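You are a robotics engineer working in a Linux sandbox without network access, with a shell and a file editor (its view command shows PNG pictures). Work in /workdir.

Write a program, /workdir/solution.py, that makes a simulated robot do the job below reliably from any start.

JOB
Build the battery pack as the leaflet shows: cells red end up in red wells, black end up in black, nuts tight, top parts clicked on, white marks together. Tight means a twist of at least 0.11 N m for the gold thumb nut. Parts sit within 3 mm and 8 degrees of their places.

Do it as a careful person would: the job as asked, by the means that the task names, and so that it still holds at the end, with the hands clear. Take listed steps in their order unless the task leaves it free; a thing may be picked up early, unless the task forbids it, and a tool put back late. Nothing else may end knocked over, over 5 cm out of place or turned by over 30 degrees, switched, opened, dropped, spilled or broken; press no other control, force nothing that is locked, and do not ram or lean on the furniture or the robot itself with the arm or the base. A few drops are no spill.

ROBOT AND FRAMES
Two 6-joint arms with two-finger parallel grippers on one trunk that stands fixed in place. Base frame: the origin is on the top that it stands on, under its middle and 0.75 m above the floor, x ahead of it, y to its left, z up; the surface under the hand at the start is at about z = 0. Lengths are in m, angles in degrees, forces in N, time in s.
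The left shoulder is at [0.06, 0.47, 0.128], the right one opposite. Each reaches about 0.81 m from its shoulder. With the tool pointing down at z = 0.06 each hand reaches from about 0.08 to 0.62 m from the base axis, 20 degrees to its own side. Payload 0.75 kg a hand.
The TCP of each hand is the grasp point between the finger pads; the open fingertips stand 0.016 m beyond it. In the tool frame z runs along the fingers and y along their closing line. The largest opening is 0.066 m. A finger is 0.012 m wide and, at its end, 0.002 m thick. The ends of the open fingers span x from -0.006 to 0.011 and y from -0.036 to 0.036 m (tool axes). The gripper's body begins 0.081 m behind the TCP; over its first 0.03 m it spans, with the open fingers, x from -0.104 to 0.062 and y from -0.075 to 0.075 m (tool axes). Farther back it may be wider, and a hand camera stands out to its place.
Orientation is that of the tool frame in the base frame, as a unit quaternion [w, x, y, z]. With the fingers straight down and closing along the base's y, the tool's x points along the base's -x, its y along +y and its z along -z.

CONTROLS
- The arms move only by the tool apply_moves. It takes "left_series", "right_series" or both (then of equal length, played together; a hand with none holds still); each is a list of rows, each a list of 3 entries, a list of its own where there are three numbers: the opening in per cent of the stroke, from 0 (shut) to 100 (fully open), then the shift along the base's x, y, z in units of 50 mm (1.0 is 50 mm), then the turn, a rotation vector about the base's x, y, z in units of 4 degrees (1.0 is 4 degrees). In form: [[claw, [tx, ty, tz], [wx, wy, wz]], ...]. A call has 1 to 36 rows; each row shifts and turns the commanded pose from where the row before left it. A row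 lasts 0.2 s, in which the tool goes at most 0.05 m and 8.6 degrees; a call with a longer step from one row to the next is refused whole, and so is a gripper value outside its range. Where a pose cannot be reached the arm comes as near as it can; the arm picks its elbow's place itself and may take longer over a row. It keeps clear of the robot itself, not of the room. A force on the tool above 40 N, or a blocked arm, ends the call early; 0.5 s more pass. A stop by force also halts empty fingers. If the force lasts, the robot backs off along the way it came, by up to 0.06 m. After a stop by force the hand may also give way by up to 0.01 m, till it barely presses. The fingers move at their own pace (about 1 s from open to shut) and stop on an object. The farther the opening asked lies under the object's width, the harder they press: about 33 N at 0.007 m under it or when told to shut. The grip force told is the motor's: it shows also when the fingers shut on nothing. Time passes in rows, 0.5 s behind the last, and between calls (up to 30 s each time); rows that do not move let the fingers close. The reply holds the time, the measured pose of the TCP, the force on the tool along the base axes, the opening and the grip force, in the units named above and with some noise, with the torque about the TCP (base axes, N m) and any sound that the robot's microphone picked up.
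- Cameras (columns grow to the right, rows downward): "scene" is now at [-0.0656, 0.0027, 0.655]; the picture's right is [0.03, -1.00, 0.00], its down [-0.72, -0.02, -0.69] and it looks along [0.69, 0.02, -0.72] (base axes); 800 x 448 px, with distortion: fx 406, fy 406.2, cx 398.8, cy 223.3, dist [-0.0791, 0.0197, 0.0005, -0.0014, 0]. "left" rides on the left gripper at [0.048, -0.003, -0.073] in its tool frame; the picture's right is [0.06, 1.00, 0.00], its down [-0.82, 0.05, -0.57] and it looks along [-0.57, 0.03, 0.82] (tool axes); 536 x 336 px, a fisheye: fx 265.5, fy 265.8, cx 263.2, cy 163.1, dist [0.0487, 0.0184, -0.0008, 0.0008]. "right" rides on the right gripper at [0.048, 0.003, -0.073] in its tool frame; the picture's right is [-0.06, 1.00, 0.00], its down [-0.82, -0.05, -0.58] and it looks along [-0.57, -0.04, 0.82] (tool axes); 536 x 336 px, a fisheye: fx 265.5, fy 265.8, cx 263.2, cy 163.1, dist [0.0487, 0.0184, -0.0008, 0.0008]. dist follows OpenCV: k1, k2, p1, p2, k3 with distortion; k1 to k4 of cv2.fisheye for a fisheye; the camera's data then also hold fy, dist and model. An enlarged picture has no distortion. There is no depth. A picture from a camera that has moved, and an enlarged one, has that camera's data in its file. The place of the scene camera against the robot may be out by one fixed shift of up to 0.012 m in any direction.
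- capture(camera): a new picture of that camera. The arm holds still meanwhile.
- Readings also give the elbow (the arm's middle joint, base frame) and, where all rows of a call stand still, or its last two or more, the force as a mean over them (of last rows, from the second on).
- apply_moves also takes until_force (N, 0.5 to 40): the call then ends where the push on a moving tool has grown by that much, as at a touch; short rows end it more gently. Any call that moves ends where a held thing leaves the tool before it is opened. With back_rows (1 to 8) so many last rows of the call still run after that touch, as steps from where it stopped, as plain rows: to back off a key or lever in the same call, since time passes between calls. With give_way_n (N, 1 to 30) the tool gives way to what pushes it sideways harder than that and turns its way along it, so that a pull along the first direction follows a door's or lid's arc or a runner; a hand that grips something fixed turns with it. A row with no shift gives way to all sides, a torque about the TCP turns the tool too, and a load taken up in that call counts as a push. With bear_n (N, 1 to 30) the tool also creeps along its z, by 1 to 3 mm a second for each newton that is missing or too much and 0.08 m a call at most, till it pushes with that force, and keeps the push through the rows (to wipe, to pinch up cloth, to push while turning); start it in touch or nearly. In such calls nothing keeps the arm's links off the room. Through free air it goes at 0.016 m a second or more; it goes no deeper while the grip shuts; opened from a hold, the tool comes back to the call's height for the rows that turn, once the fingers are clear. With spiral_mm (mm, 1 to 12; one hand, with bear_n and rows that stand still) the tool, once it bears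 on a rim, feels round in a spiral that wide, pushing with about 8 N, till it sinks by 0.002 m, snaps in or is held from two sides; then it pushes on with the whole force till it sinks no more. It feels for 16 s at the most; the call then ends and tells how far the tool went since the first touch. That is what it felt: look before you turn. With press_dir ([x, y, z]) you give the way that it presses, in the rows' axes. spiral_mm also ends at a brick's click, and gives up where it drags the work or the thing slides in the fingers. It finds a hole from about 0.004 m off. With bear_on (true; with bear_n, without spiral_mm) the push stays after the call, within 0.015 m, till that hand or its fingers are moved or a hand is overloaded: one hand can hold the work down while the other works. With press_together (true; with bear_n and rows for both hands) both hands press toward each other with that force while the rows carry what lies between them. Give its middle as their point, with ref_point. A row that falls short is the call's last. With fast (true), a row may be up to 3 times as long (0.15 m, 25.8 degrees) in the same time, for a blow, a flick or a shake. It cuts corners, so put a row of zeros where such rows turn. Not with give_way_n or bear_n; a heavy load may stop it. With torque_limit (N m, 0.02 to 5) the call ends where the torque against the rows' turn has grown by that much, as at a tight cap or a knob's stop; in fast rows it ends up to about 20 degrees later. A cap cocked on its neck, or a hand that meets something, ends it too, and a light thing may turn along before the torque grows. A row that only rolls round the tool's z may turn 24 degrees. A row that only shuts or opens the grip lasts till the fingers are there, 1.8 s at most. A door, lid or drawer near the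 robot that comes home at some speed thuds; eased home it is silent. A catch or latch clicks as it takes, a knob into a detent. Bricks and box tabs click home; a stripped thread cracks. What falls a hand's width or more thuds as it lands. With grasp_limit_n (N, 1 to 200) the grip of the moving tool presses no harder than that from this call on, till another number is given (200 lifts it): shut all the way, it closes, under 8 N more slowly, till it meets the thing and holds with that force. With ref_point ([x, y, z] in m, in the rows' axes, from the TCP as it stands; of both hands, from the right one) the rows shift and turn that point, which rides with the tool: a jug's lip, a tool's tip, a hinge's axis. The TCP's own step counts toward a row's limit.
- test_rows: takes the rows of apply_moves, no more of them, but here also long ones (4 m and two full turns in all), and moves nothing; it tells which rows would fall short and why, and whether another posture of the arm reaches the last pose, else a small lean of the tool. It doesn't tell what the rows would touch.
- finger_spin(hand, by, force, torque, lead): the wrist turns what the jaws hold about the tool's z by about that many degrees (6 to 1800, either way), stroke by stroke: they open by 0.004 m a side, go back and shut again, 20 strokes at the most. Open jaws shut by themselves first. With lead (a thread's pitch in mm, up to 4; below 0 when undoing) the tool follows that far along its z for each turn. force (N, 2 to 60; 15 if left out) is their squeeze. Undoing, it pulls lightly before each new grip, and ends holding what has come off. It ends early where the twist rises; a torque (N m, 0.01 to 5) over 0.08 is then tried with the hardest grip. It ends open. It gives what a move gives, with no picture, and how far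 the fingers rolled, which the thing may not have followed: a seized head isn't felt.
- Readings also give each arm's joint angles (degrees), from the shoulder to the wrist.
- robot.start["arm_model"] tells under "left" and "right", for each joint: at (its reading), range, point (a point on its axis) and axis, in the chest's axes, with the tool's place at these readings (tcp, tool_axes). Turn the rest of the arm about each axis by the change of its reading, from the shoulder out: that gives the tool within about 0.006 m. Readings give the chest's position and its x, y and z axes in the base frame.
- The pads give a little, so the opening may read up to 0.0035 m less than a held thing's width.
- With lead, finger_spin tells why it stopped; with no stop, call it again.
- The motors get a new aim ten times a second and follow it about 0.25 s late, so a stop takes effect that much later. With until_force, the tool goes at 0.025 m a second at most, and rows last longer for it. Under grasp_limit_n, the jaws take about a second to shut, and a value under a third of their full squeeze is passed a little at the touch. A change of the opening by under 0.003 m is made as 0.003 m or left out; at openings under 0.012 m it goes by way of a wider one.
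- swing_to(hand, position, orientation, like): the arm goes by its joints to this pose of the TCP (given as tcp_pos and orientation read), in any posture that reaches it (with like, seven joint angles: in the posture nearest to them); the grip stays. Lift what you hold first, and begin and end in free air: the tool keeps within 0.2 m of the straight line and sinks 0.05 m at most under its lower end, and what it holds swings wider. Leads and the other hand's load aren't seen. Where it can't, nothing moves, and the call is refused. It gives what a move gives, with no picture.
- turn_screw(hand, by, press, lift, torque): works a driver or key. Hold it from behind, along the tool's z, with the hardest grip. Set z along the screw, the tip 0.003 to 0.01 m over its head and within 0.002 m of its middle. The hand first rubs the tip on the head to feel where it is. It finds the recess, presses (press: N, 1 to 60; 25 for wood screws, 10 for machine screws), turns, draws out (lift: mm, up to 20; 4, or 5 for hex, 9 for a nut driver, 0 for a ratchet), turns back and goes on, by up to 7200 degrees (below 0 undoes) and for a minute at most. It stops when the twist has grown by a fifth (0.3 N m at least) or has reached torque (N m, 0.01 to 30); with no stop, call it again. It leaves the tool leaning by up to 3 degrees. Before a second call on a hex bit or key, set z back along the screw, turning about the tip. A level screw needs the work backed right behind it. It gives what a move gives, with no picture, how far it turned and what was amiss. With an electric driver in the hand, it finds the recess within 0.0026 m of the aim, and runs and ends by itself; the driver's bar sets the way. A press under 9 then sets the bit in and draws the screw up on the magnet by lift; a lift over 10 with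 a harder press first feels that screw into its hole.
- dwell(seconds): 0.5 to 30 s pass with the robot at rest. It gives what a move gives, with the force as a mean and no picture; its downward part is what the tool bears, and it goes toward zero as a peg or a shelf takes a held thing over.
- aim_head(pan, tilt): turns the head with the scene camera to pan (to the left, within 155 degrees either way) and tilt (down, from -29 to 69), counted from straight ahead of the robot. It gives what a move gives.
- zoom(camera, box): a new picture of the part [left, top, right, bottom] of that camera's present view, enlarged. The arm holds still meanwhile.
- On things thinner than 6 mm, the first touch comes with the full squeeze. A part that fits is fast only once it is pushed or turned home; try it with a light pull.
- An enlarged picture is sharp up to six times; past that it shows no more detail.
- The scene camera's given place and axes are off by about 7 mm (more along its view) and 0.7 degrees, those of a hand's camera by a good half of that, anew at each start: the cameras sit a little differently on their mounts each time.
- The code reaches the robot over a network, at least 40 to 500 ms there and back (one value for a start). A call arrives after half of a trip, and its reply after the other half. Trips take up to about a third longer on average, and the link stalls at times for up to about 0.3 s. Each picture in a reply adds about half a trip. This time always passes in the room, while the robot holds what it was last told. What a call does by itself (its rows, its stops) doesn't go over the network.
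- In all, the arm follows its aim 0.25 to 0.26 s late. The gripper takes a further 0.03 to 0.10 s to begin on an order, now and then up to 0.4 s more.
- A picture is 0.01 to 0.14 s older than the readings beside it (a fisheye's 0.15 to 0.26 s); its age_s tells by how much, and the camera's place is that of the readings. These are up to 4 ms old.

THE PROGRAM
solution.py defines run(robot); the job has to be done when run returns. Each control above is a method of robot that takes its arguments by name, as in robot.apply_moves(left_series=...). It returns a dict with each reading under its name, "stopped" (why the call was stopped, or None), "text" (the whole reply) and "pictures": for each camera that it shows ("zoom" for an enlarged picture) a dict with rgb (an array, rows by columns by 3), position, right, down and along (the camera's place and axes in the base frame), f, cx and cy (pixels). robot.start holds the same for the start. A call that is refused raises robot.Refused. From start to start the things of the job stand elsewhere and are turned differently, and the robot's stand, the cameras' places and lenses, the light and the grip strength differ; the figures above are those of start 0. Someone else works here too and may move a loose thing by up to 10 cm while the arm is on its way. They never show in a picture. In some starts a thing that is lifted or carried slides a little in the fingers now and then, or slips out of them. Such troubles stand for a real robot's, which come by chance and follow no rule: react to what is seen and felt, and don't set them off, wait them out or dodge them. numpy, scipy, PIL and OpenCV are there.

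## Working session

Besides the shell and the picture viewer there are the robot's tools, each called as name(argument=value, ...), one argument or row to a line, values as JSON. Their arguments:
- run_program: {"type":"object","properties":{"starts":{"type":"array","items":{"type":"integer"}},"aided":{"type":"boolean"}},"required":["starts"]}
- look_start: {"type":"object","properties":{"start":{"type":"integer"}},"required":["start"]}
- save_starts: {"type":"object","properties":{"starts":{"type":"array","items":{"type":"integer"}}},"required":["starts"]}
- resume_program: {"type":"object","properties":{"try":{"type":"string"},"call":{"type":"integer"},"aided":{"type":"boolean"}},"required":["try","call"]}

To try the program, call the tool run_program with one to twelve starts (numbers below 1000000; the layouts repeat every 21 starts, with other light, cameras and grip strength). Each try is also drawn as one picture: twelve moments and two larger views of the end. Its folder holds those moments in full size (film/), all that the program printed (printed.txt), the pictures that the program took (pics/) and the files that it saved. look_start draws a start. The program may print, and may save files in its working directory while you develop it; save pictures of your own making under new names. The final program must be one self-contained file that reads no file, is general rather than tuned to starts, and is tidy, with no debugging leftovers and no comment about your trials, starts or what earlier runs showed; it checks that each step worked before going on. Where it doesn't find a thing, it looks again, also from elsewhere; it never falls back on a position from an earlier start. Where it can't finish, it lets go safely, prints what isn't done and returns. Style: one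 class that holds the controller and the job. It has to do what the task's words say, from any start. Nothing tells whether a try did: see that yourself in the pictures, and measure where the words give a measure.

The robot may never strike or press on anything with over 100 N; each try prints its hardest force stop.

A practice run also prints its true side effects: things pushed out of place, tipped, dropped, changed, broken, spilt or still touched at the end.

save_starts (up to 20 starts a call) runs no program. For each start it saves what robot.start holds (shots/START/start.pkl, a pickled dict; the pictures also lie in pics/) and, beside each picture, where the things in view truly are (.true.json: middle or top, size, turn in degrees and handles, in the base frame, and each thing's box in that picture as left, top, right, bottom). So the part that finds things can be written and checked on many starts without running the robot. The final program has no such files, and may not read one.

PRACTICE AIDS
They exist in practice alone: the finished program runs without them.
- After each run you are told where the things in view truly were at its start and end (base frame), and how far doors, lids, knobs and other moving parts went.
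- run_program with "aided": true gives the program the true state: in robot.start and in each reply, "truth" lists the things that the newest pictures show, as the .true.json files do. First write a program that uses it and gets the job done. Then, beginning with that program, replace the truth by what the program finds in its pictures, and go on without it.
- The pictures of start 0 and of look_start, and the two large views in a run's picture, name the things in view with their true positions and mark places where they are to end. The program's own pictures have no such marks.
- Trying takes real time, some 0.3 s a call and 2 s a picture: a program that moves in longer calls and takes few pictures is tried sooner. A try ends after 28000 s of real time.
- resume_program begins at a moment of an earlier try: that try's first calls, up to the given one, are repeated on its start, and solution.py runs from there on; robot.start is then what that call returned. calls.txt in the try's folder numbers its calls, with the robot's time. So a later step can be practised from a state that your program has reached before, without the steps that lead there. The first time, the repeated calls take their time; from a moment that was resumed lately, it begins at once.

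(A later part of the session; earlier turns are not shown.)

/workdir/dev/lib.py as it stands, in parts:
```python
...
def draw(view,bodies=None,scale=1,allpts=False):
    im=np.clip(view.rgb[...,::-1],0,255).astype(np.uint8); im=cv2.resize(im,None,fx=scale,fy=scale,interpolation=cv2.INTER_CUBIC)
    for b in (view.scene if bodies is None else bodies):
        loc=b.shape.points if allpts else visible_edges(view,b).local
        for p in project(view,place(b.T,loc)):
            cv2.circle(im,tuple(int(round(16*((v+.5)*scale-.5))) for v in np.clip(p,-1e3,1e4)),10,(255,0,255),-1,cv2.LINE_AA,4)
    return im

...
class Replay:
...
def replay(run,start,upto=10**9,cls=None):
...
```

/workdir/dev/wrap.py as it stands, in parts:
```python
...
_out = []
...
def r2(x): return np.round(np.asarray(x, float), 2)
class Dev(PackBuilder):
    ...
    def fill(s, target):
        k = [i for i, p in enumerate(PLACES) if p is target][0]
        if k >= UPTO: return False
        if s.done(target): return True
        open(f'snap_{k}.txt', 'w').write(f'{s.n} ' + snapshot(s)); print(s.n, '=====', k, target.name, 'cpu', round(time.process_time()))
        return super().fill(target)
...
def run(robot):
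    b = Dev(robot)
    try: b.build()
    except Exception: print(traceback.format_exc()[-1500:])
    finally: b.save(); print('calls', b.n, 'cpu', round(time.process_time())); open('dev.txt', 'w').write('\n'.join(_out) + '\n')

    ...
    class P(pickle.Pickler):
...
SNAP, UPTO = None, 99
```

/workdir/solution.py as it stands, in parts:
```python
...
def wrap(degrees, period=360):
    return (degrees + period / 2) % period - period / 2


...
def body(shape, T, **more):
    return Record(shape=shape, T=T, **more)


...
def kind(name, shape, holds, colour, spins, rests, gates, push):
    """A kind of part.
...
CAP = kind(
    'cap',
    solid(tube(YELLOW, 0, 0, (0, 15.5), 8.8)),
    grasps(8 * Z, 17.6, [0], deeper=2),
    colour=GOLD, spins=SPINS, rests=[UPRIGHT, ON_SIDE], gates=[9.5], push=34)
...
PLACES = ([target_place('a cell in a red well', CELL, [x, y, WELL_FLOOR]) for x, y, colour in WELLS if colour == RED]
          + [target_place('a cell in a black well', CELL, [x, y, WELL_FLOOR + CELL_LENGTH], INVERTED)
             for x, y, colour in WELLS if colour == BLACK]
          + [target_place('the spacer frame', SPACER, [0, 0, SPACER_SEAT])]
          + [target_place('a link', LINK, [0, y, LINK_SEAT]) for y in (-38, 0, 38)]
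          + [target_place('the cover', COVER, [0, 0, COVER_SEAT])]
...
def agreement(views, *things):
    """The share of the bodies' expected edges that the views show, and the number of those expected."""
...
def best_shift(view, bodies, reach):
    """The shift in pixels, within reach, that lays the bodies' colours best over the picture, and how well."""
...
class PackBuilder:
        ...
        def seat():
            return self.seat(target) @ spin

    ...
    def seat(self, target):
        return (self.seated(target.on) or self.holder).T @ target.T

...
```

```bash
cd /workdir; cat dev/lib.py; cat /tmp/t6.py; ls runs | tail -5; ls runs/033_start123 | head -30; cat dev/wrap.py
```

```text
import glob,pickle,sys,time,json
import subprocess
_t=''.join(open(f).read() for f in sorted(glob.glob('/workdir/src/*.py')))+open('/workdir/dev/wrap.py').read()
open('/tmp/all.py','w').write(_t); exec(compile(_t,'/tmp/all.py','exec'))
_logprint=print
del print
np.set_printoptions(precision=2,suppress=True,linewidth=190)
sys.path.append('/workdir'); from mont import mont
def load(run,start):
    d=f'/workdir/runs/{run:03d}_start{start}'; L=pickle.load(open(d+'/log.pkl','rb'))
    files=sorted((f for f in glob.glob(d+'/pics/*.png') if not f.split('/')[-1].startswith('000_')),key=lambda f:int(f.split('/')[-1].split('_')[0]))
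    k=len(files)-sum(len(e['pictures']) for e in L)
    for e in L:
        for c,p in e['pictures'].items():
            p['file']=files[k]; k+=1
    return L
def draw(view,bodies=None,scale=1,allpts=False):
    im=np.clip(view.rgb[...,::-1],0,255).astype(np.uint8); im=cv2.resize(im,None,fx=scale,fy=scale,interpolation=cv2.INTER_CUBIC)
    for b in (view.scene if bodies is None else bodies):
        loc=b.shape.points if allpts else visible_edges(view,b).local
        for p in project(view,place(b.T,loc)):
            cv2.circle(im,tuple(int(round(16*((v+.5)*scale-.5))) for v in np.clip(p,-1e3,1e4)),10,(255,0,255),-1,cv2.LINE_AA,4)
    return im

_build0=Dev.build
class End(BaseException): pass
class Replay:
    class Refused(Exception): pass
    def __init__(s,run,start,upto=10**9):
        s.L=load(run,start); s.k=0; s.upto=upto; s.start=pickle.load(open(f'/workdir/runs/{run:03d}_start{start}/start.pkl','rb'))
    def __getattr__(s,name):
        def f(**kw):
            if s.k>=min(len(s.L),s.upto): raise End
            e=s.L[s.k]
            if e['control']!=name or e['args'].get('camera')!=kw.get('camera'):
                print('diverged at',s.k+1,e['control'],name); raise End
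            s.k+=1; return {**e,'pictures':{c:{**p,'rgb':cv2.imread(p['file'])[...,::-1].copy()} for c,p in e['pictures'].items()}}
        return f
def replay(run,start,upto=10**9,cls=None):
    globals().update(SNAP=None,UPTO=99); Dev.build=_build0
    exec(open(f'/workdir/runs/{run:03d}_start{start}/solution.py').read().split('SNAP, UPTO = None, 99')[1],globals())
    b=(cls or Dev)(Replay(run,start,upto))
    globals()['print']=_logprint
    try: b.build()
    except End: pass
    except RuntimeError as e: _logprint('RuntimeError',e)
    finally: del globals()['print']
    return b

def replay_from(run,start,k,upto=10**9,cls=None,own=False):
    """replay from snapshot k; own: with the run's own solution.py"""
    n,t=open(f'/workdir/runs/{run:03d}_start{start}/snap_{k}.txt').read().split()
    R=Replay(run,start,upto); R.k=int(n); R.start={**R.start,'t':100}
    globals().update(SNAP=t,UPTO=99); b=(cls or Dev)(R); b.n=int(n); globals()['print']=_logprint
    import os; cwd=os.getcwd(); os.chdir('/tmp')
    try:
        for tg in PLACES[k:]: b.fill(tg)
    except End: pass
    finally: del globals()['print']; os.chdir(cwd)
    return b
exec(open('/workdir/dev/lib.py').read())
import builtins,os; P=builtins.print
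os.chdir('/tmp')
b=replay(32,122); P(' '.join(f'{p.kind.name[:3]}{p.score:.2f}' for p in b.parts)); _out.clear()
n,t=open('/workdir/runs/031_start123/snap_14.txt').read().split()
R=Replay(33,123); R.start={**R.start,'t':100}; SNAP=t; UPTO=99; b=Dev(R); b.tints={'scene':[],'left':[],'right':[]}; print=_logprint
try: b.fill(PLACES[14])
except End: pass
import re
P(' '.join(m[1]+'/'+m[2] for l in _out if (m:=re.search(r'fuse ([0-9.]+) .* H \[ *([0-9.]+)',l))))
031_start121
031_start122
031_start123
032_start122
033_start123
calls.txt
dev.txt
film
film.png
log.pkl
pics
printed.txt
snap_14.txt
solution.py
start.pkl


import pickle, time, traceback
np.set_printoptions(precision=2, suppress=True, linewidth=200)
_out = []
import builtins
def print(*a):
    _out.append(' '.join(str(x) for x in a).replace('np.float64', '').replace('np.int64', ''))
    if _out[-1].startswith(('Trouble', 'Not done', 'The pack')): builtins.print(_out[-1][:110])
def r2(x): return np.round(np.asarray(x, float), 2)
class Dev(PackBuilder):
    def __init__(s, robot):
        s.log = []; s.ready = []; s.n = 0; s.start = {k: v for k, v in robot.start.items()}
        global SNAP
        if robot.start['t'] < 5: SNAP = None
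        if SNAP: s.robot = robot; restore(s, SNAP)
        else: super().__init__(robot)
    def call(s, control, **kw):
        pre = {a.name: dict(aim=a.aim.copy(), way=a.way.copy(), command=a.command.copy(), read=a.read.copy()) for a in s.arms}
        r = super().call(control, **kw); s.n += 1
        d = {k: v for k, v in r.items() if k != 'pictures'}
        d['pictures'] = {c: {k: v for k, v in p.items() if k != 'rgb'} for c, p in r.get('pictures', {}).items()}
        d.update(control=control, args=kw, pre=pre, who=[f.name for f in traceback.extract_stack()[-8:-1]], post={a.name: dict(read=a.read.copy(), T=a.T.copy()) for a in s.arms})
        s.log.append(d)
        if r.get('stopped'): print(s.n, 'STOPPED', r['stopped'])
        snd = [l for l in r.get('text', '').split('\n') if any(w in l for w in ('sound', 'heard', 'click', 'thud', 'crack', 'microphone', 'snap'))]
        if snd: print(s.n, 'SOUND', snd)
        return r
    def learn(s, arm, free, view):
        m = arm.mount; q = free.step @ inverse(free.prior) @ free.step; super().learn(arm, free, view); s.last = free
        if q > 25: print(s.n, '  SURPRISE', round(q))
        if not s.parts or arm.name not in s.ready: print(s.n, '  cal', r2(free.step), r2(twist_between(m, arm.mount)))
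    def look(s, arm, p, *more, **kw):
        b = p.T.copy(); g = arm.grip.copy() if arm.held else None; h = s.holder.T
        v = super().look(arm, p, *more, **kw)
        print(s.n, '  look', arm.name[0], r2(s.last.step), p.kind.name, round(p.score, 2), r2(twist_between(b if p is not arm.held else g, p.T if p is not arm.held else arm.grip)).tolist(), 'H', r2(agreement(v, *s.landmarks())), r2(twist_between(h, s.holder.T)[[0, 1, 5]]))
        return v
    def tiles(s):
        v = super().tiles()
        if s.parts: print(s.n, ' tiles H', r2(agreement(v, s.holder)), ' '.join(f"{p.kind.name[:3]}{'*' * bool(p.place)}:{a[0]:.2f}/{a[1]}" for p in s.parts for a in [agreement(v, p)]))
        return v
    def calibrate(s, arm):
        super().calibrate(arm); s.ready.append(arm.name); print(s.n, 'calib', arm.name, arm.errors[:9], 'mount', twist_between(arm.given_mount, arm.mount))
    def note(s, what, *a):
        if what == 'plan':
            print(s.n, 'plan', round(a[0].cost, 1), [(t.arm.name, round(angle(-(t.T @ t.hold.T)[:3, 2], Z)), round(t.hold.width), joint_angles(t.arm.base, t.T @ t.hold.T).round().astype(int).tolist()) for t in a[0].stops]); return
        if what == 'mount': print(s.n, 'mount', r2(twist_between(a[0].given_mount, a[0].mount)), [r2(agreement([v], t)).tolist() for v, t in a[1]]); s.pairs = None; return
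        if what == 'miss': print(s.n, '  miss', r2(s.miss(*a)), 'holder', r2(twist_between(s.tray.T, s.holder.T)[[0, 1, 5]])); return
        if what == 'guess': print(s.n, '  guess', [(round(p.score, 2), r2(s.miss(p, p.place)).tolist()) for p in a[0]]); return
        if what == 'trouble':
            if not isinstance(a[0], RuntimeError): print(traceback.format_exc()[-900:])
            return
        if what == 'twist': print(s.n, '    twist', round(a[1][-1] - a[1][0], 3), 'lag', r2(twist_between(true_pose(a[0], a[0].aim), a[0].T))); return
        if what == 'nut': print(s.n, '    nut', r2(s.miss(a[0], a[0].place)), 'holder', r2(twist_between(s.tray.T, s.holder.T)[[0, 1, 5]]), 'helper', r2(twist_between(true_pose(a[1], a[1].aim), a[1].T)[:3]), [e for e in s.log if a[1].name + '_wrist_force' in e][-1][a[1].name + '_wrist_force']); return
        if what == 'touch': print(s.n, 'touch', a[0].name, round(angle(-a[1][:3, 2], Z)), joint_angles(a[0].base, a[1]).round()); return
        if what == 'stroke': print(s.n, 'stroke', a[0].name, round(angle(-a[1][:3, 2], Z)), a[2], joint_angles(a[0].base, a[1]).round()); return
        if what == 'bear': print(s.n, '    bear', r2(twist_between(true_pose(a[0], a[0].aim), a[0].T)), s.log[-1].get(a[0].name + '_mean force')); return
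        arm, seat = a[:2]; part = a[2] if len(a) > 2 else arm.held
        h = (part.shape.high - part.shape.low)[2] / 2
        foot = part.shape.middle - h * Z * np.sign(seat[2, 2])
        last = [e for e in s.log if arm.name + '_wrist_force' in e][-1]
        print(s.n, '   ', what, place(part.T, foot) - place(seat, foot), twist_between(seat, part.T)[3:], 'F', last[arm.name + '_wrist_force'], 'open', round(arm.opening, 1))
    def fill(s, target):
        k = [i for i, p in enumerate(PLACES) if p is target][0]
        if k >= UPTO: return False
        if s.done(target): return True
        open(f'snap_{k}.txt', 'w').write(f'{s.n} ' + snapshot(s)); print(s.n, '=====', k, target.name, 'cpu', round(time.process_time()))
        return super().fill(target)
    def prepare(s):
        if SNAP:
            for a in s.arms: a.shunned = []
        return bool(SNAP) or super().prepare()
    def save(s):
        pickle.dump(s.log, open('log.pkl', 'wb')); pickle.dump(s.start, open('start.pkl', 'wb'))
def run(robot):
    b = Dev(robot)
    try: b.build()
    except Exception: print(traceback.format_exc()[-1500:])
    finally: b.save(); print('calls', b.n, 'cpu', round(time.process_time())); open('dev.txt', 'w').write('\n'.join(_out) + '\n')

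import io, base64, zlib
def _named():
    out = {}
    for k, v in globals().items():
        if isinstance(v, Record) and k.isupper():
            out[k] = v
            if hasattr(v, 'shape') and k != 'BASE': out[k + '.shape'] = v.shape
    for k, v in enumerate(FINGERTIPS + FINGER_ROOTS + [l for _, l in LINKS]): out['arm%d' % k] = v
    for k, v in enumerate(PLACES): out['place%d' % k] = v
    return out
def snapshot(s):
    ids = {id(v): k for k, v in _named().items()}; f = io.BytesIO()
    class P(pickle.Pickler):
        def persistent_id(_, o): return ids.get(id(o)) if isinstance(o, Record) else None
    d = {k: v for k, v in vars(s).items() if k not in ('robot', 'log', 'start', 'last')}
    d['lenses'] = {c: {**p, 'rgb': np.zeros(p['rgb'].shape[:2] + (0,))} for c, p in s.lenses.items()}
    P(f).dump(d); return base64.b64encode(zlib.compress(f.getvalue())).decode()
def restore(s, text):
    names = _named()
    class U(pickle.Unpickler):
        def persistent_load(_, k): return names[k]
    vars(s).update(U(io.BytesIO(zlib.decompress(base64.b64decode(text)))).load())
SNAP, UPTO = None, 99
```

```bash
cd /workdir; cat src/10_geometry.py src/20_arm.py
```

```text
"""Builds the six-cell battery pack with two arms, guided by models of the parts fitted to the pictures.

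Lengths are in mm and angles in degrees; a pose is a 4 x 4 matrix.
"""
import itertools
from types import SimpleNamespace as Record

import cv2
import numpy as np
from scipy.linalg import block_diag
from scipy.spatial import ConvexHull
from scipy.spatial.transform import Rotation

norm, inverse = np.linalg.norm, np.linalg.inv
X, Y, Z = np.eye(3)


# ---------------------------------------------------------------- geometry

def unit(v):
    return v / (norm(v, axis=-1, keepdims=True) + 1e-12)


def turn(vector):
    """The rotation matrix of a rotation vector in degrees."""
    return cv2.Rodrigues(np.radians(np.asarray(vector, float)))[0]


def turn_vector(R):
    return Rotation.from_matrix(R).as_rotvec(degrees=True)


def pose(p=(0, 0, 0), R=None):
    T = np.eye(4)
    T[:3, 3] = p
    if R is not None:
        T[:3, :3] = R
    return T


def place(T, points):
    """Points carried by a pose, or by each pose of a stack."""
    shift = T[..., None, :3, 3] if T.ndim > 2 else T[:3, 3]
    return np.asarray(points, float) @ np.swapaxes(T[..., :3, :3], -1, -2) + shift


def hinge(axis, degrees, at=(0, 0, 0)):
    """The poses at a point that are turned by one or many angles about axis 0, 1 or 2."""
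    a = np.radians(degrees)
    T = np.tile(pose(at), np.shape(a) + (1, 1))
    i, j = (axis + 1) % 3, (axis + 2) % 3
    T[..., i, i] = T[..., j, j] = np.cos(a)
    T[..., j, i], T[..., i, j] = np.sin(a), -np.sin(a)
    return T


def shifted(T, by):
    return pose(by) @ T


def about(point, vector):
    """The motion that turns about a point."""
    R = turn(vector)
    return pose(point - R @ point, R)


def angle(a, b):
    return np.degrees(np.arccos(np.clip(unit(a) @ unit(b), -1, 1)))


def wrap(degrees, period=360):
    return (degrees + period / 2) % period - period / 2


def heading(v):
    return np.degrees(np.arctan2(v[1], v[0]))


def turn_onto(a, b):
    """The rotation vector that takes direction a to direction b."""
    return unit(np.cross(a, b)) * angle(a, b)


def twist_between(A, B):
    """The shift and the rotation vector that take pose A to pose B."""
    return np.r_[B[:3, 3] - A[:3, 3], turn_vector(B[:3, :3] @ A[:3, :3].T)]


def twisted(T, twist):
    return pose(T[:3, 3] + twist[:3], turn(twist[3:]) @ T[:3, :3])


def between(A, B, share):
    return twisted(A, share * twist_between(A, B))


def apart(A, B):
    """The distance and the angle between two poses."""
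    return norm(twist_between(A, B).reshape(2, 3), axis=1)


def tool(azimuth, lean):
    """A tool orientation whose fingers close level and lean from straight down toward an azimuth."""
    return turn(azimuth * Z) @ turn(-lean * Y) @ np.diag([-1.0, 1, -1])


def around(centre, half):
    """The corners of a box about a point."""
    return np.array(centre) + np.array(list(itertools.product((-1, 1), repeat=3))) * half


def ramp(value, low, high):
    return np.clip((value - low) / (high - low), 0, 1)


# ---------------------------------------------------------------- solids

RED, ORANGE, GOLD, YELLOW, GREEN, TEAL, BLUE, WHITE, BLACK, GREY, STEEL, MAT, ANY = range(13)
BRIGHTNESS = np.array([1, 1, 1, 1, 1, 1, 1, 2.2, 0.25, 1, 1, 1, 1])


def box(colour, x, y, z, half_x, half_y):
    """A box about x, y that spans the pair of heights z."""
    return 'box', (x - half_x, y - half_y, z[0], x + half_x, y + half_y, z[1], colour)


def tube(colour, x, y, z, radius, bore=0):
    """An upright cylinder or tube about x, y that spans the pair of heights z."""
    return 'tube', (x, y, z[0], z[1], radius, bore, colour)


def hull(colour, corners):
    return 'hull', (np.array(corners, float), colour)


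def frame(colour, x, y, z, half_x, half_y, wall):
    """The four walls of a rectangular socket."""
    return ([box(colour, x + s * (half_x - wall / 2), y, z, wall / 2, half_y) for s in (-1, 1)]
            + [box(colour, x, y + s * (half_y - wall / 2), z, half_x, wall / 2) for s in (-1, 1)])


def solid(*pieces):
    """A shape made of boxes, tubes and convex hulls, with points and tangents along its edges."""
    shape = Record(boxes=np.array([p for k, p in pieces if k == 'box'], float).reshape(-1, 7),
                   tubes=np.array([p for k, p in pieces if k == 'tube'], float).reshape(-1, 7), hulls=[])
    lines, points, tangents = [], [], []
    for b in shape.boxes:
        corners = np.array(list(itertools.product(*zip(b[:3], b[3:6]))))
        lines += [corners[[i, i | bit]] for i in range(8) for bit in (1, 2, 4) if not i & bit]
    for corners, colour in (p for k, p in pieces if k == 'hull'):
        faces = ConvexHull(corners)
        shape.hulls.append((np.unique(faces.equations.round(6), axis=0), colour))
        lines += [corners[list(pair)] for pair in
                  sorted({pair for face in faces.simplices for pair in itertools.combinations(sorted(face), 2)})]
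    for a, b in lines:
        n = int(np.clip(norm(b - a) / 2.37, 2, 40))
        points.append(a + np.outer((np.arange(n) + 0.7) / (n + 0.4), b - a))
        tangents.append(np.tile(unit(b - a), (n, 1)))
    a = np.linspace(0, 2 * np.pi, 32, endpoint=False)
    for x, y, low, high, radius, bore, _ in shape.tubes:
        for r, z in itertools.product((radius, bore) if bore else (radius,), (low, high)):
            points.append(np.c_[x + r * np.cos(a), y + r * np.sin(a), z + 0 * a])
            tangents.append(np.c_[-np.sin(a), np.cos(a), 0 * a])
    shape.points, shape.tangents = np.vstack(points), np.vstack(tangents)
    shape.low, shape.high = shape.points.min(0), shape.points.max(0)
    shape.middle, shape.radius = (shape.low + shape.high) / 2, norm(shape.high - shape.low) / 2
    return shape


def thinned(points, spacing):
    return points[np.unique(points // spacing, axis=0, return_index=True)[1]]


def body(shape, T, **more):
    return Record(shape=shape, T=T, **more)


def middle(thing):
    return place(thing.T, thing.shape.middle)


def surround(thing, T):
    """The corners of a box that holds a body at a pose, with a margin."""
    return place(T, around(thing.shape.middle, (thing.shape.high - thing.shape.low) / 2 + 8))


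def gaps(points, bodies, within=40):
    """How far each point lies from the nearest of the bodies, up to a limit."""
    flat = points.reshape(-1, 3)
    nearest = np.full(len(flat), float(within))
    low, high = flat.min(0), flat.max(0)
    for thing in bodies:
        if norm(middle(thing) - np.clip(middle(thing), low, high)) < thing.shape.radius + within:
            local = place(inverse(thing.T), flat)
            near = np.flatnonzero(((local > thing.shape.low - within) & (local < thing.shape.high + within)).all(1))
            nearest[near] = np.minimum(nearest[near], distance_to(thing.shape, local[near]))
    return nearest.reshape(points.shape[:-1])


def outline(shape, eye):
    """The shape's edge points and tangents, with the flanks of its cylinders as seen from the eye."""
    points, tangents = [shape.points], [shape.tangents]
    share = np.linspace(0.08, 0.92, 12)
    for x, y, low, high, radius, _, _ in shape.tubes:
        distance = np.hypot(eye[0] - x, eye[1] - y)
        if distance > radius and high - low > 2:
            for side in (-1, 1):
                a = np.arctan2(eye[1] - y, eye[0] - x) + side * np.arccos(radius / distance)
                foot = [x + 1.002 * radius * np.cos(a), y + 1.002 * radius * np.sin(a), low]
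                points.append(foot + np.outer(share * (high - low), Z))
                tangents.append(np.tile(Z, (len(share), 1)))
    return np.vstack(points), np.vstack(tangents)


def distance_to(shape, points):
    """How far points in the shape's frame lie outside it."""
    nearest = np.full(len(points), np.inf)
    for b in shape.boxes:
        beyond = np.maximum(b[:3] - points, points - b[3:6])
        nearest = np.minimum(nearest, norm(np.maximum(beyond, 0), axis=1) + np.minimum(beyond.max(1), 0))
    for x, y, low, high, radius, bore, _ in shape.tubes:
        out = np.hypot(points[:, 0] - x, points[:, 1] - y)
        side = np.maximum(out - radius, bore - out) if bore else out - radius
        end = np.maximum(low - points[:, 2], points[:, 2] - high)
        outside = np.hypot(np.maximum(side, 0), np.maximum(end, 0))
        nearest = np.minimum(nearest, outside + np.minimum(np.maximum(side, end), 0))
    for planes, _ in shape.hulls:
        nearest = np.minimum(nearest, (points @ planes[:, :3].T + planes[:, 3]).max(1))
    return nearest


def cast_shape(shape, eye, rays):
    """Depth, colour and normal where rays from the eye first meet the shape, all in its own frame."""
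    rays = np.where(np.abs(rays) < 1e-9, 1e-9, rays)
    depth, colour, normal = np.full(len(rays), np.inf), np.full(len(rays), ANY), np.zeros(rays.shape)
    rows = np.arange(len(rays))

    def take(t, colours, normals_of):
        k = t.argmin(1)
        hit = t[rows, k] < depth
        depth[hit], colour[hit] = t[rows, k][hit], colours[k[hit]]
        normal[hit] = normals_of(rows[hit], k[hit])

    if len(shape.boxes):
        a, b = ((shape.boxes[:, i:i + 3] - eye) / rays[:, None] for i in (0, 3))
        enter, leave = np.minimum(a, b), np.maximum(a, b).min(2)
        first = enter.max(2)
        take(np.where((first < leave) & (first > 0), first, np.inf), shape.boxes[:, 6],
             lambda i, k: -np.sign(rays[i]) * np.eye(3)[enter[i, k].argmax(1)])
    if len(shape.tubes):
        t = shape.tubes
        off = eye[:2] - t[:, :2]
        flat = (rays[:, :2] ** 2).sum(1)[:, None]
        nearest = -(rays[:, :2] @ off.T) / flat
        miss = (off ** 2).sum(1) - nearest ** 2 * flat
        outer, inner = (np.sqrt(np.maximum(t[:, i] ** 2 - miss, 0) / flat) for i in (4, 5))
        a, b = ((t[:, i] - eye[2]) / rays[:, 2:] for i in (2, 3))
        cap = np.minimum(a, b)
        first, leave = np.maximum(cap, nearest - outer), np.minimum(np.maximum(a, b), nearest + outer)
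        in_bore = np.abs(first - nearest) < inner
        first = np.where(in_bore, nearest + inner, first)

        def tube_normals(i, k):
            wall = unit(off[k] + first[i, k, None] * rays[i, :2]) * np.where(in_bore[i, k], -1, 1)[:, None]
            return np.where((first[i, k] == cap[i, k])[:, None], -np.sign(rays[i]) * Z, np.c_[wall, 0 * i])

        take(np.where((first < leave) & (first > 0), first, np.inf), t[:, 6], tube_normals)
    for planes, paint in shape.hulls:
        slope = rays @ planes[:, :3].T
        cross = -(planes[:, :3] @ eye + planes[:, 3]) / np.where(slope == 0, 1e-12, slope)
        enter = np.where(slope < 0, cross, -np.inf)
        first, leave = enter.max(1), np.where(slope < 0, np.inf, cross).min(1)
        take(np.where((first < leave) & (first > 0), first, np.inf)[:, None], np.array([paint]),
             lambda i, k: planes[enter[i].argmax(1), :3])
    return depth, colour, normal


def cast(bodies, eye, rays):
    """Depth, colour, normal and index of the body that each unit ray from the eye meets first."""
    depth, colour = np.full(len(rays), np.inf), np.full(len(rays), ANY)
    normal, which = np.zeros(rays.shape), np.full(len(rays), -1)
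    for index, thing in enumerate(bodies):
        to_middle = middle(thing) - eye
        near = np.flatnonzero(to_middle @ to_middle - (rays @ to_middle) ** 2 < thing.shape.radius ** 2)
        if len(near):
            d, c, n = cast_shape(thing.shape, place(inverse(thing.T), eye), rays[near] @ thing.T[:3, :3])
            front = d < depth[near]
            i = near[front]
            depth[i], colour[i], normal[i], which[i] = d[front], c[front], n[front] @ thing.T[:3, :3].T, index
    return depth, colour, normal, which


# ---------------------------------------------------------------- the arms

UPPER_ARM, FOREARM, HAND = np.array([59.55, 0, 300]), 300, 200
JOINT_LOW = np.array([-170, -100, 17, -150, 8, -168])
JOINT_HIGH = np.array([170, 66, 165, 150, 120, 168])
JOINT_AXES = (2, 1, 1, 2, 1, 2)
FRICTION = np.array([0.12, 0.55, 0.25, 0.08, 0.1, 0.1])
STIFFNESS = np.radians([43, 265, 227, 78, 37, 10.4]) * 1000
LINK_WEIGHTS = np.array([[0, 0, 0], [1, 0.3, 0.4], [0, 0.7, 0], [0, 0, 0.4], [0, 0, 0.2], [0, 0, 0]])
PASSING_ERROR = np.repeat([0.8, 0.2], 3)
ERROR_SPREAD = np.r_[0.8, 0.8, 0.8, 2.5, 2.5, 2.5,    # joint offsets
                     10, 10, 2,                       # place of the shoulder
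                     [0.4] * 6,                       # sag that the motors do not sense
                     1, 1,                            # lengths of the upper arm and the forearm
                     [0.7] * 3, [0.4] * 3,            # place of the fingers on the wrist
                     PASSING_ERROR]                   # what holds only near the present pose
FULL_OPENING = 66
TIP = np.array([3.0, 0, 16])
BLOCKED = 1000.0


def joint_frames(shoulder, q):
    """The frames of the six joints and of the tool, for one or many sets of joint angles."""
    frames = [hinge(2, q[..., 0], shoulder)]
    for k, (axis, at) in enumerate([(1, 0 * Z), (1, UPPER_ARM), (2, FOREARM * Z), (1, 0 * Z), (2, 0 * Z)], 1):
        frames.append(frames[-1] @ hinge(axis, q[..., k], at))
    return frames + [frames[-1] @ pose(HAND * Z)]


def tool_pose(shoulder, q):
    return joint_frames(shoulder, q)[-1]


def joint_angles(shoulder, T):
    """The joint angles for one or many tool poses; a pose too far off gives an elbow angle out of range."""
    wrist = T[..., :3, 3] - HAND * T[..., :3, 2] - shoulder
    upper, kink = norm(UPPER_ARM), np.arctan2(UPPER_ARM[0], UPPER_ARM[2])
    bend = np.arccos(np.clip(((wrist ** 2).sum(-1) - upper ** 2 - FOREARM ** 2) / (2 * upper * FOREARM), -1, 1))
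    waist = np.arctan2(wrist[..., 1], wrist[..., 0])
    lift = (np.arctan2(norm(wrist[..., :2], axis=-1), wrist[..., 2]) - kink
            - np.arctan2(FOREARM * np.sin(bend), upper + FOREARM * np.cos(bend)))
    forearm = hinge(2, np.degrees(waist)) @ hinge(1, np.degrees(lift + bend + kink))
    M = np.swapaxes(forearm, -1, -2) @ T
    return np.degrees(np.stack([waist, lift, bend + kink, np.arctan2(M[..., 1, 2], M[..., 0, 2]),
                                np.arccos(np.clip(M[..., 2, 2], -1, 1)), np.arctan2(M[..., 2, 1], -M[..., 2, 0])], -1))


def joint_room(q):
    return np.minimum(q - JOINT_LOW, JOINT_HIGH - q).min(-1)


def jacobian(shoulder, q, point=None):
    """The shift of a point (the TCP if none is given) and the turn of the tool for one degree of each joint."""
    *frames, T = joint_frames(shoulder, q)
    axes = np.array([F[:3, axis] for F, axis in zip(frames, JOINT_AXES)])
    levers = (T[:3, 3] if point is None else point) - np.array([F[:3, 3] for F in frames])
    return np.vstack([np.radians(np.cross(axes, levers)).T, axes.T])


def sag(q):
    """How far each joint hangs behind its command under the weight of the arm."""
    frames = joint_frames(0 * Z, q)
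    axes = np.array([F[:3, axis] for F, axis in zip(frames, JOINT_AXES)])
    links = np.array([frames[1][:3, :3] @ unit(UPPER_ARM), frames[2][:3, 2], frames[6][:3, 2]])
    return (LINK_WEIGHTS * (axes @ np.cross(links, Z).T)).sum(1)


def error_map(arm, read):
    """How the true pose of a hand moves with each of the arm's unknown errors (see ERROR_SPREAD)."""
    q = read + arm.errors[:6]
    frames, J = joint_frames(arm.shoulder, q), jacobian(arm.shoulder, q)
    stretch = np.vstack([np.c_[frames[1][:3, 2], frames[2][:3, 2]], np.zeros((3, 2))])
    R = frames[-1][:3, :3]
    return np.hstack([J, np.eye(6)[:, :3], J * sag(q), stretch, block_diag(R, R), np.eye(6)])


def true_pose(arm, read):
    """Where a hand truly is at these joint readings, by what is known of the arm's errors."""
    return twisted(tool_pose(arm.shoulder, read + arm.errors[:6]), error_map(arm, read)[:, 6:] @ arm.errors[6:])


def reading_for(arm, T):
    """The joint readings at which a hand truly is at a pose, or about as near to it as the arm reaches."""
    wanted = joint_angles(arm.base, T)
    read = wanted - arm.errors[:6]
    for _ in range(2 if wanted[2] > JOINT_LOW[2] else 0):
        read = read + wrap(wanted - joint_angles(arm.base, true_pose(arm, read)))
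    return read


def finger(side, sections):
    return hull(BLACK, [(x, side * y, z) for z, xs, ys in sections for x in xs for y in ys])


FINGER_SECTIONS = [(16, (-2, 8), (0, 1.6)), (-30, (-19.2, 16.9), (4.8, 22.3)), (-80, (-28, 28), (8, 32))]
FINGERTIPS = [solid(finger(side, FINGER_SECTIONS[:2])) for side in (1, -1)]
FINGER_ROOTS = [solid(finger(side, FINGER_SECTIONS[1:])) for side in (1, -1)]
PALM = solid(box(BLACK, 4, 0, (-110, -81), 30, 75), box(BLACK, 50, 0, (-95, -66), 14, 14),
             box(BLACK, -5, 0, (-150, -110), 32, 27), box(BLACK, -72, 0, (-156, -100), 34, 24))
PALM_CORNERS = PALM.points[ConvexHull(PALM.points).vertices]
LINKS = [(1, solid(box(BLACK, 0, 0, (60, 300), 20, 20), box(BLACK, 30, 0, (275, 325), 52, 46))),
         (2, solid(hull(BLACK, np.vstack([around([0, 0, 13], [13, 54, 26]), around([0, 0, 76], [13, 22, 1])])),
                   box(BLACK, 0, 0, (76, 200), 13, 22))),
         (3, solid(box(BLACK, 0, 0, (-100, 15), 24, 32), box(BLACK, 0, 0, (-100, -55), 24, 42))),
         (4, solid(box(BLACK, 0, 0, (-15, 60), 24, 38)))]

for piece, least, ample in ([(tip, 0.4, 3) for tip in FINGERTIPS] + [(root, 1.5, 10) for root in FINGER_ROOTS]
                            + [(PALM, 4, 20)] + [(link, 6, 35) for _, link in LINKS]):
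    piece.least, piece.ample, piece.probes = least, ample, thinned(piece.points, ample / 2 + 1)


def arm_bodies(base, T, opening):
    """The two fingertips, the roots of the fingers, the palm and the links of an arm whose hand is at T."""
    frames = joint_frames(base, joint_angles(base, T))
    jaws = [T @ pose(side * opening / 2 * Y) for side in (1, -1, 1, -1)]
    return ([body(shape, jaw) for shape, jaw in zip(FINGERTIPS + FINGER_ROOTS, jaws)] + [body(PALM, T)]
            + [body(shape, frames[k]) for k, shape in LINKS])


def crowding(movers, obstacles, berth=0):
    """A cost that grows as moving bodies come near the obstacles, and is BLOCKED where they come too near.

    Each body wants the room that is ample for it, or the berth if that is wider.
    """
    cost = 0
    for mover in movers:
        shape, room = mover.shape, max(mover.shape.ample, berth)
        distances = norm(obstacles.middles - middle(mover), axis=1) - obstacles.radii
        near = [thing for thing, distance in zip(obstacles.bodies, distances) if distance < shape.radius + room]
        gap = min(gaps(place(mover.T, shape.probes), near, room).min(), gaps(obstacles.points, [mover], room).min())
        if gap < shape.least:
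            return BLOCKED
        cost += 4 * ((room - gap) / (room - shape.least)) ** 2
    return cost


def obstacle_set(bodies):
    return Record(bodies=bodies, middles=np.array([middle(thing) for thing in bodies]),
                  radii=np.array([thing.shape.radius for thing in bodies]),
                  points=thinned(np.vstack([place(thing.T, thing.shape.points) for thing in bodies]), 4))


def posture_cost(arm, T, bend=34):
    """How ill each of many hand poses suits an arm; BLOCKED below the bench or with too little bend in the elbow."""
    q = joint_angles(arm.base, T) - arm.errors[:6]
    room = np.minimum(joint_room(q), 0.8 * (q[..., 2] - bend))
    lowest = place(T, PALM_CORNERS)[..., 2].min(-1)
    cost = (3 * ramp(room, 25, 3) ** 2 + 0.4 * (1 + T[..., 2, 2]) / 0.3 + 0.3 * (q[..., 5] / 150) ** 2
            + 0.3 * (q[..., 3] / 90) ** 2 + 4 * ramp(lowest, 30, 9) ** 2)
    return np.where((room > 3) & (lowest > 9) & (np.abs(q[..., 0]) < 100), cost, BLOCKED)


def aversion(arm, T):
    """A cost for each of many hand poses that grows the more it is like those at which the arm had trouble."""
    return sum(3 * ramp((T[..., :3, :3] * bad[:3, :3]).sum((-1, -2)), 2.5, 3)
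               * (norm(T[..., :3, 3] - bad[:3, 3], axis=-1) < 90) for bad in arm.shunned)


def cheapest_chain(steps):
    """The cost and the stops of the cheapest way to take one leg of each step.

    A leg is a pair of sites with the same grasps, and it starts at the pose at which the leg before it ended.
    """
    value, trail, stops = np.zeros(1), [], []
    for legs in steps:
        taken = [value[:, None] + first.least for first, _ in legs]
        given = [before.min(0) + last.least + 6 for before, (_, last) in zip(taken, legs)]
        value = np.min([after.min(1) for after in given], axis=0)
        trail.append((legs, taken, given))
    spot = value.argmin()
    for legs, taken, given in reversed(trail):
        k = np.argmin([after[spot].min() for after in given])
        hold = given[k][spot].argmin()
        origin = taken[k][:, hold].argmin()
        stops[:0] = [(site, (at, site.cost[at, :, hold].argmin(), hold)) for site, at in zip(legs[k], (origin, spot))]
        spot = origin
    return value.min(), stops
```

```bash
cd /workdir; export OMP_NUM_THREADS=1 OPENBLAS_NUM_THREADS=1; tail -40 runs/033_start123/dev.txt | cut -c1-220; cat > /tmp/t7.py <<'E'
exec(open('/workdir/runs/033_start123/solution.py').read().split('def run(robot):\n    b = Dev')[0]+open('/workdir/dev/wrap.py').read().split("open('dev.txt', 'w').write('\\n'.join(_out) + '\\n')")[1])
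import builtins,os,glob,pickle; P=builtins.print
os.chdir('/tmp')
lib=open('/workdir/dev/lib.py').read()
exec(lib[lib.index('def load'):lib.index('def replay(')])
n,t=open('/workdir/runs/031_start123/snap_14.txt').read().split()
R=Replay(33,123); R.start={**R.start,'t':100}; SNAP=t; UPTO=99
class D(Dev):
    def look(s,arm,p,*a,**k):
        v=super().look(arm,p,*a,**k)
        P(s.n,p.kind.name,round(p.score,2),'held' if arm.held else '',[ (round(best_shift(w,[p],4)[1],2),r2(agreement([w],p)).tolist()) for w in v])
        if not arm.held and p.place:
            for i,w in enumerate(v): cv2.imwrite(f'/workdir/v/c{i}.png',draw(w,[p],1))
            cap=body(CAP.shape,s.seat(PLACES[15]),kind=CAP)
            for w in v:
                w.scene=w.scene+[cap]; P('absent cap',best_shift(w,[cap],4)[1],agreement([w],cap))
        return v
b=D(R)
try: b.fill(PLACES[14]); b.fill(PLACES[15])
except End: pass
P('\n'.join(_out[-6:]))
E
python3 /tmp/t7.py
```

```text
1341   look l [-0.21  0.2  -0.2  -0.06 -0.18 -0.05] fuse 0.55 [-0.42, -0.07, -0.13, 0.08, -0.53, -0.93] H [  0.54 290.  ] [-0.12 -0.14 -0.04]
1341     looked [-0.35 -0.22 18.84] [-1.05 -0.26 -0.01] F [2.6, -6.6, -5.2] open 28.5
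1345     feel [ 0.42 -0.44  8.14] [-0.38  1.55 -1.01] F [-2.6, 3.8, 2.5] open 28.5
1346     feel [-0.52 -0.15  6.97] [-0.16  2.04 -0.89] F [-4.6, 10.0, 2.6] open 28.5
1349   look l [ 0.02  0.02  0.05  0.11  0.07 -0.02] fuse 0.44 [0.35, 0.1, 0.08, -0.42, 0.27, 0.55] H [  0.59 268.  ] [ 0.55 -0.36  0.03]
1349     looked [-1.15  0.32  6.78] [ 0.73  2.44 -0.76] F [-4.9, 9.6, 1.9] open 28.5
1351     bear [-1.67  0.12 -0.07  0.18 -0.42  0.04] [-2.96, -0.59, 15.26]
1352     bear [-1.57 -1.07  1.   -0.01 -0.25 -0.07] [2.56, -8.71, 10.05]
1353     bear [-0.72  0.92  0.65  0.36 -0.53 -0.16] [-7.12, 11.8, 13.63]
1354     bear [-2.27  1.26  1.73 -1.01  0.08  0.85] [-1.84, -5.68, 11.2]
1355     bear [-1.39  0.2   1.55 -0.55 -0.21  0.15] [-7.89, 8.64, 23.75]
1356     bear [-1.22 -0.88  1.74 -0.86  0.06 -0.19] [1.98, -8.52, 19.11]
1357     bear [-0.33  1.02  1.11  0.23 -0.27 -0.37] [-7.13, 13.37, 21.64]
1358     bear [-1.92  1.13  1.21 -0.88  0.18  0.4 ] [-2.05, -4.29, 19.92]
1359     bear [-1.13  0.17  1.03 -0.48 -0.11 -0.21] [-4.03, 4.77, 30.74]
1360 STOPPED stopped in row 5 (left hand): the force on the tool passed its limit at 40 N (the readings are from after the stop); the commanded pose is now the measured one
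1360     bear [0. 0. 0. 0. 0. 0.] None
1361 STOPPED stopped in row 4 (left hand): the force on the tool passed its limit at 41 N (the readings are from after the stop); the commanded pose is now the measured one
1361     bear [0. 0. 0. 0. 0. 0.] [-7.85, 4.45, 37.04]
1362     pushed [ 0.06 -0.7   4.49] [-0.62 -0.6  -0.26] F [-8.0, 10.3, 9.7] open 28.5
1365   look l [ 0.1   0.12  0.24  0.06 -0.05  0.01] fuse 0.47 [-0.22, 0.27, -0.22, -0.52, 0.34, 0.17] H [  0.6 265. ] [ 1.   -0.48 -0.14]
1365     looked [-1.14  0.22  4.74] [-0.09 -0.54  0.25] F [-7.9, 10.2, 9.7] open 28.5
1372   look l [-0.26  0.05 -0.29 -0.12 -0.03  0.02] fuse 0.52 [-0.67, -0.15, -0.39, 1.14, -0.16, -0.09] H [  0.57 288.  ] [-0.12 -0.18 -0.08]
1372     looked [ 0.35  0.35 16.7 ] [-0.88  0.36 -0.91] F [-3.8, 6.9, 0.6] open 28.5
1376     feel [ 0.9  -0.32 10.24] [-0.6   1.02 -0.23] F [-1.5, 2.4, 3.1] open 28.5
1377     feel [ 0.16 -0.23  8.15] [-0.48  1.42 -0.18] F [-1.8, 3.2, 2.4] open 28.5
1378     feel [ 0.15 -0.24  7.64] [-0.48  1.43 -0.18] F [-2.2, 2.4, 3.3] open 28.5
1381   look l [ 0.02  0.07  0.24  0.1   0.04 -0.02] fuse 0.49 [0.7, 0.02, 0.23, -0.64, 0.03, 0.02] H [  0.6 260. ] [-0.01 -0.07  0.05]
1381     looked [-0.02  0.04  7.13] [0.11 1.6  0.28] F [-2.0, 2.6, 3.7] open 28.5
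1383     bear [-1.21 -0.68 -0.31  0.32 -0.28 -0.09] [-3.16, 4.19, 15.51]
1384     bear [-1.13 -1.57  0.99 -0.33  0.02 -0.09] [3.88, -10.36, 9.67]
1385     bear [ 0.09  0.43 -1.25  0.34 -0.02 -0.  ] [-4.54, 9.51, 12.15]
1386     bear [-1.56  0.6   0.25 -0.96  0.3   0.64] [1.11, -8.61, 10.19]
1387 SOUND ['heard: snap']
1387     bear [-0.58 -0.37 -1.02  0.03  0.02 -0.28] [-2.29, 1.15, 23.44]
1388     pushed [-0.44 -0.57 -0.2 ] [ 0.01 -0.12 -0.28] F [-1.2, 4.0, 12.6] open 28.5
1393   look l [-0.36  0.31  0.05  0.04  0.03 -0.08] fuse 0.34 [0.16, -0.75, -0.62, -0.05, -0.07, 0.11] H [  0.57 281.  ] [ 0.31 -0.52  0.13]
1393   miss [ 0.32 -0.77  0.12] holder [ 0.93 -0.97  0.13]
Not done: the dust cap.
calls 1395 cpu 22
1255 fuse 0.71  [(0.9, [0.67, 73.0]), (0.93, [0.74, 68.0])]
1259 fuse 0.68  [(0.87, [0.76, 56.0]), (0.96, [0.6, 84.0])]
1266 fuse 0.61 held [(0.82, [0.66, 81.0]), (0.8, [0.57, 113.0])]
1274 fuse 0.77  [(0.88, [0.81, 88.0]), (0.91, [0.71, 87.0])]
1281 fuse 0.71  [(0.9, [0.7, 91.0]), (0.92, [0.69, 70.0])]
1285 fuse 0.69  [(0.89, [0.7, 85.0]), (0.94, [0.65, 69.0])]
1297 fuse 0.68 held [(0.0, [0.0, 0.0]), (0.16, [0.68, 67.0])]
1303 fuse 0.69 held [(0.31, [0.2, 3.0]), (0.18, [0.71, 66.0])]
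1318 fuse 0.64 held [(0.18, [0.33, 7.0]), (0.14, [0.67, 58.0])]
1334 fuse 0.52 held [(0.42, [0.33, 10.0]), (0.16, [0.54, 52.0])]
1341 fuse 0.55 held [(0.31, [0.29, 5.0]), (0.1, [0.56, 68.0])]
1349 fuse 0.44 held [(0.0, [0.0, 5.0]), (0.09, [0.47, 57.0])]
1365 fuse 0.47 held [(0.37, [0.38, 11.0]), (0.14, [0.47, 55.0])]
1372 fuse 0.52 held [(0.17, [0.25, 6.0]), (0.12, [0.54, 67.0])]
1381 fuse 0.49 held [(0.15, [0.0, 4.0]), (0.13, [0.52, 59.0])]
1393 fuse 0.34  [(0.0, [0.0, 0.0]), (0.35, [0.34, 59.0])]
absent cap 0.0 (0.0, 0)
absent cap 0.2679874300956726 (np.float64(0.0), 46)
1387     bear [-0.58 -0.37 -1.02  0.03  0.02 -0.28] [-2.29, 1.15, 23.44]
1388     pushed [-0.44 -0.57 -0.2 ] [ 0.01 -0.12 -0.28] F [-1.2, 4.0, 12.6] open 28.5
1393   look l [-0.36  0.31  0.05  0.04  0.03 -0.08] fuse 0.34 [0.16, -0.75, -0.62, -0.05, -0.07, 0.11] H [  0.57 281.  ] [ 0.31 -0.52  0.13]
1393   miss [ 0.32 -0.77  0.12] holder [ 0.93 -0.97  0.13]
1393 ===== 15 the dust cap cpu 20
diverged at 147 apply_moves zoom
```

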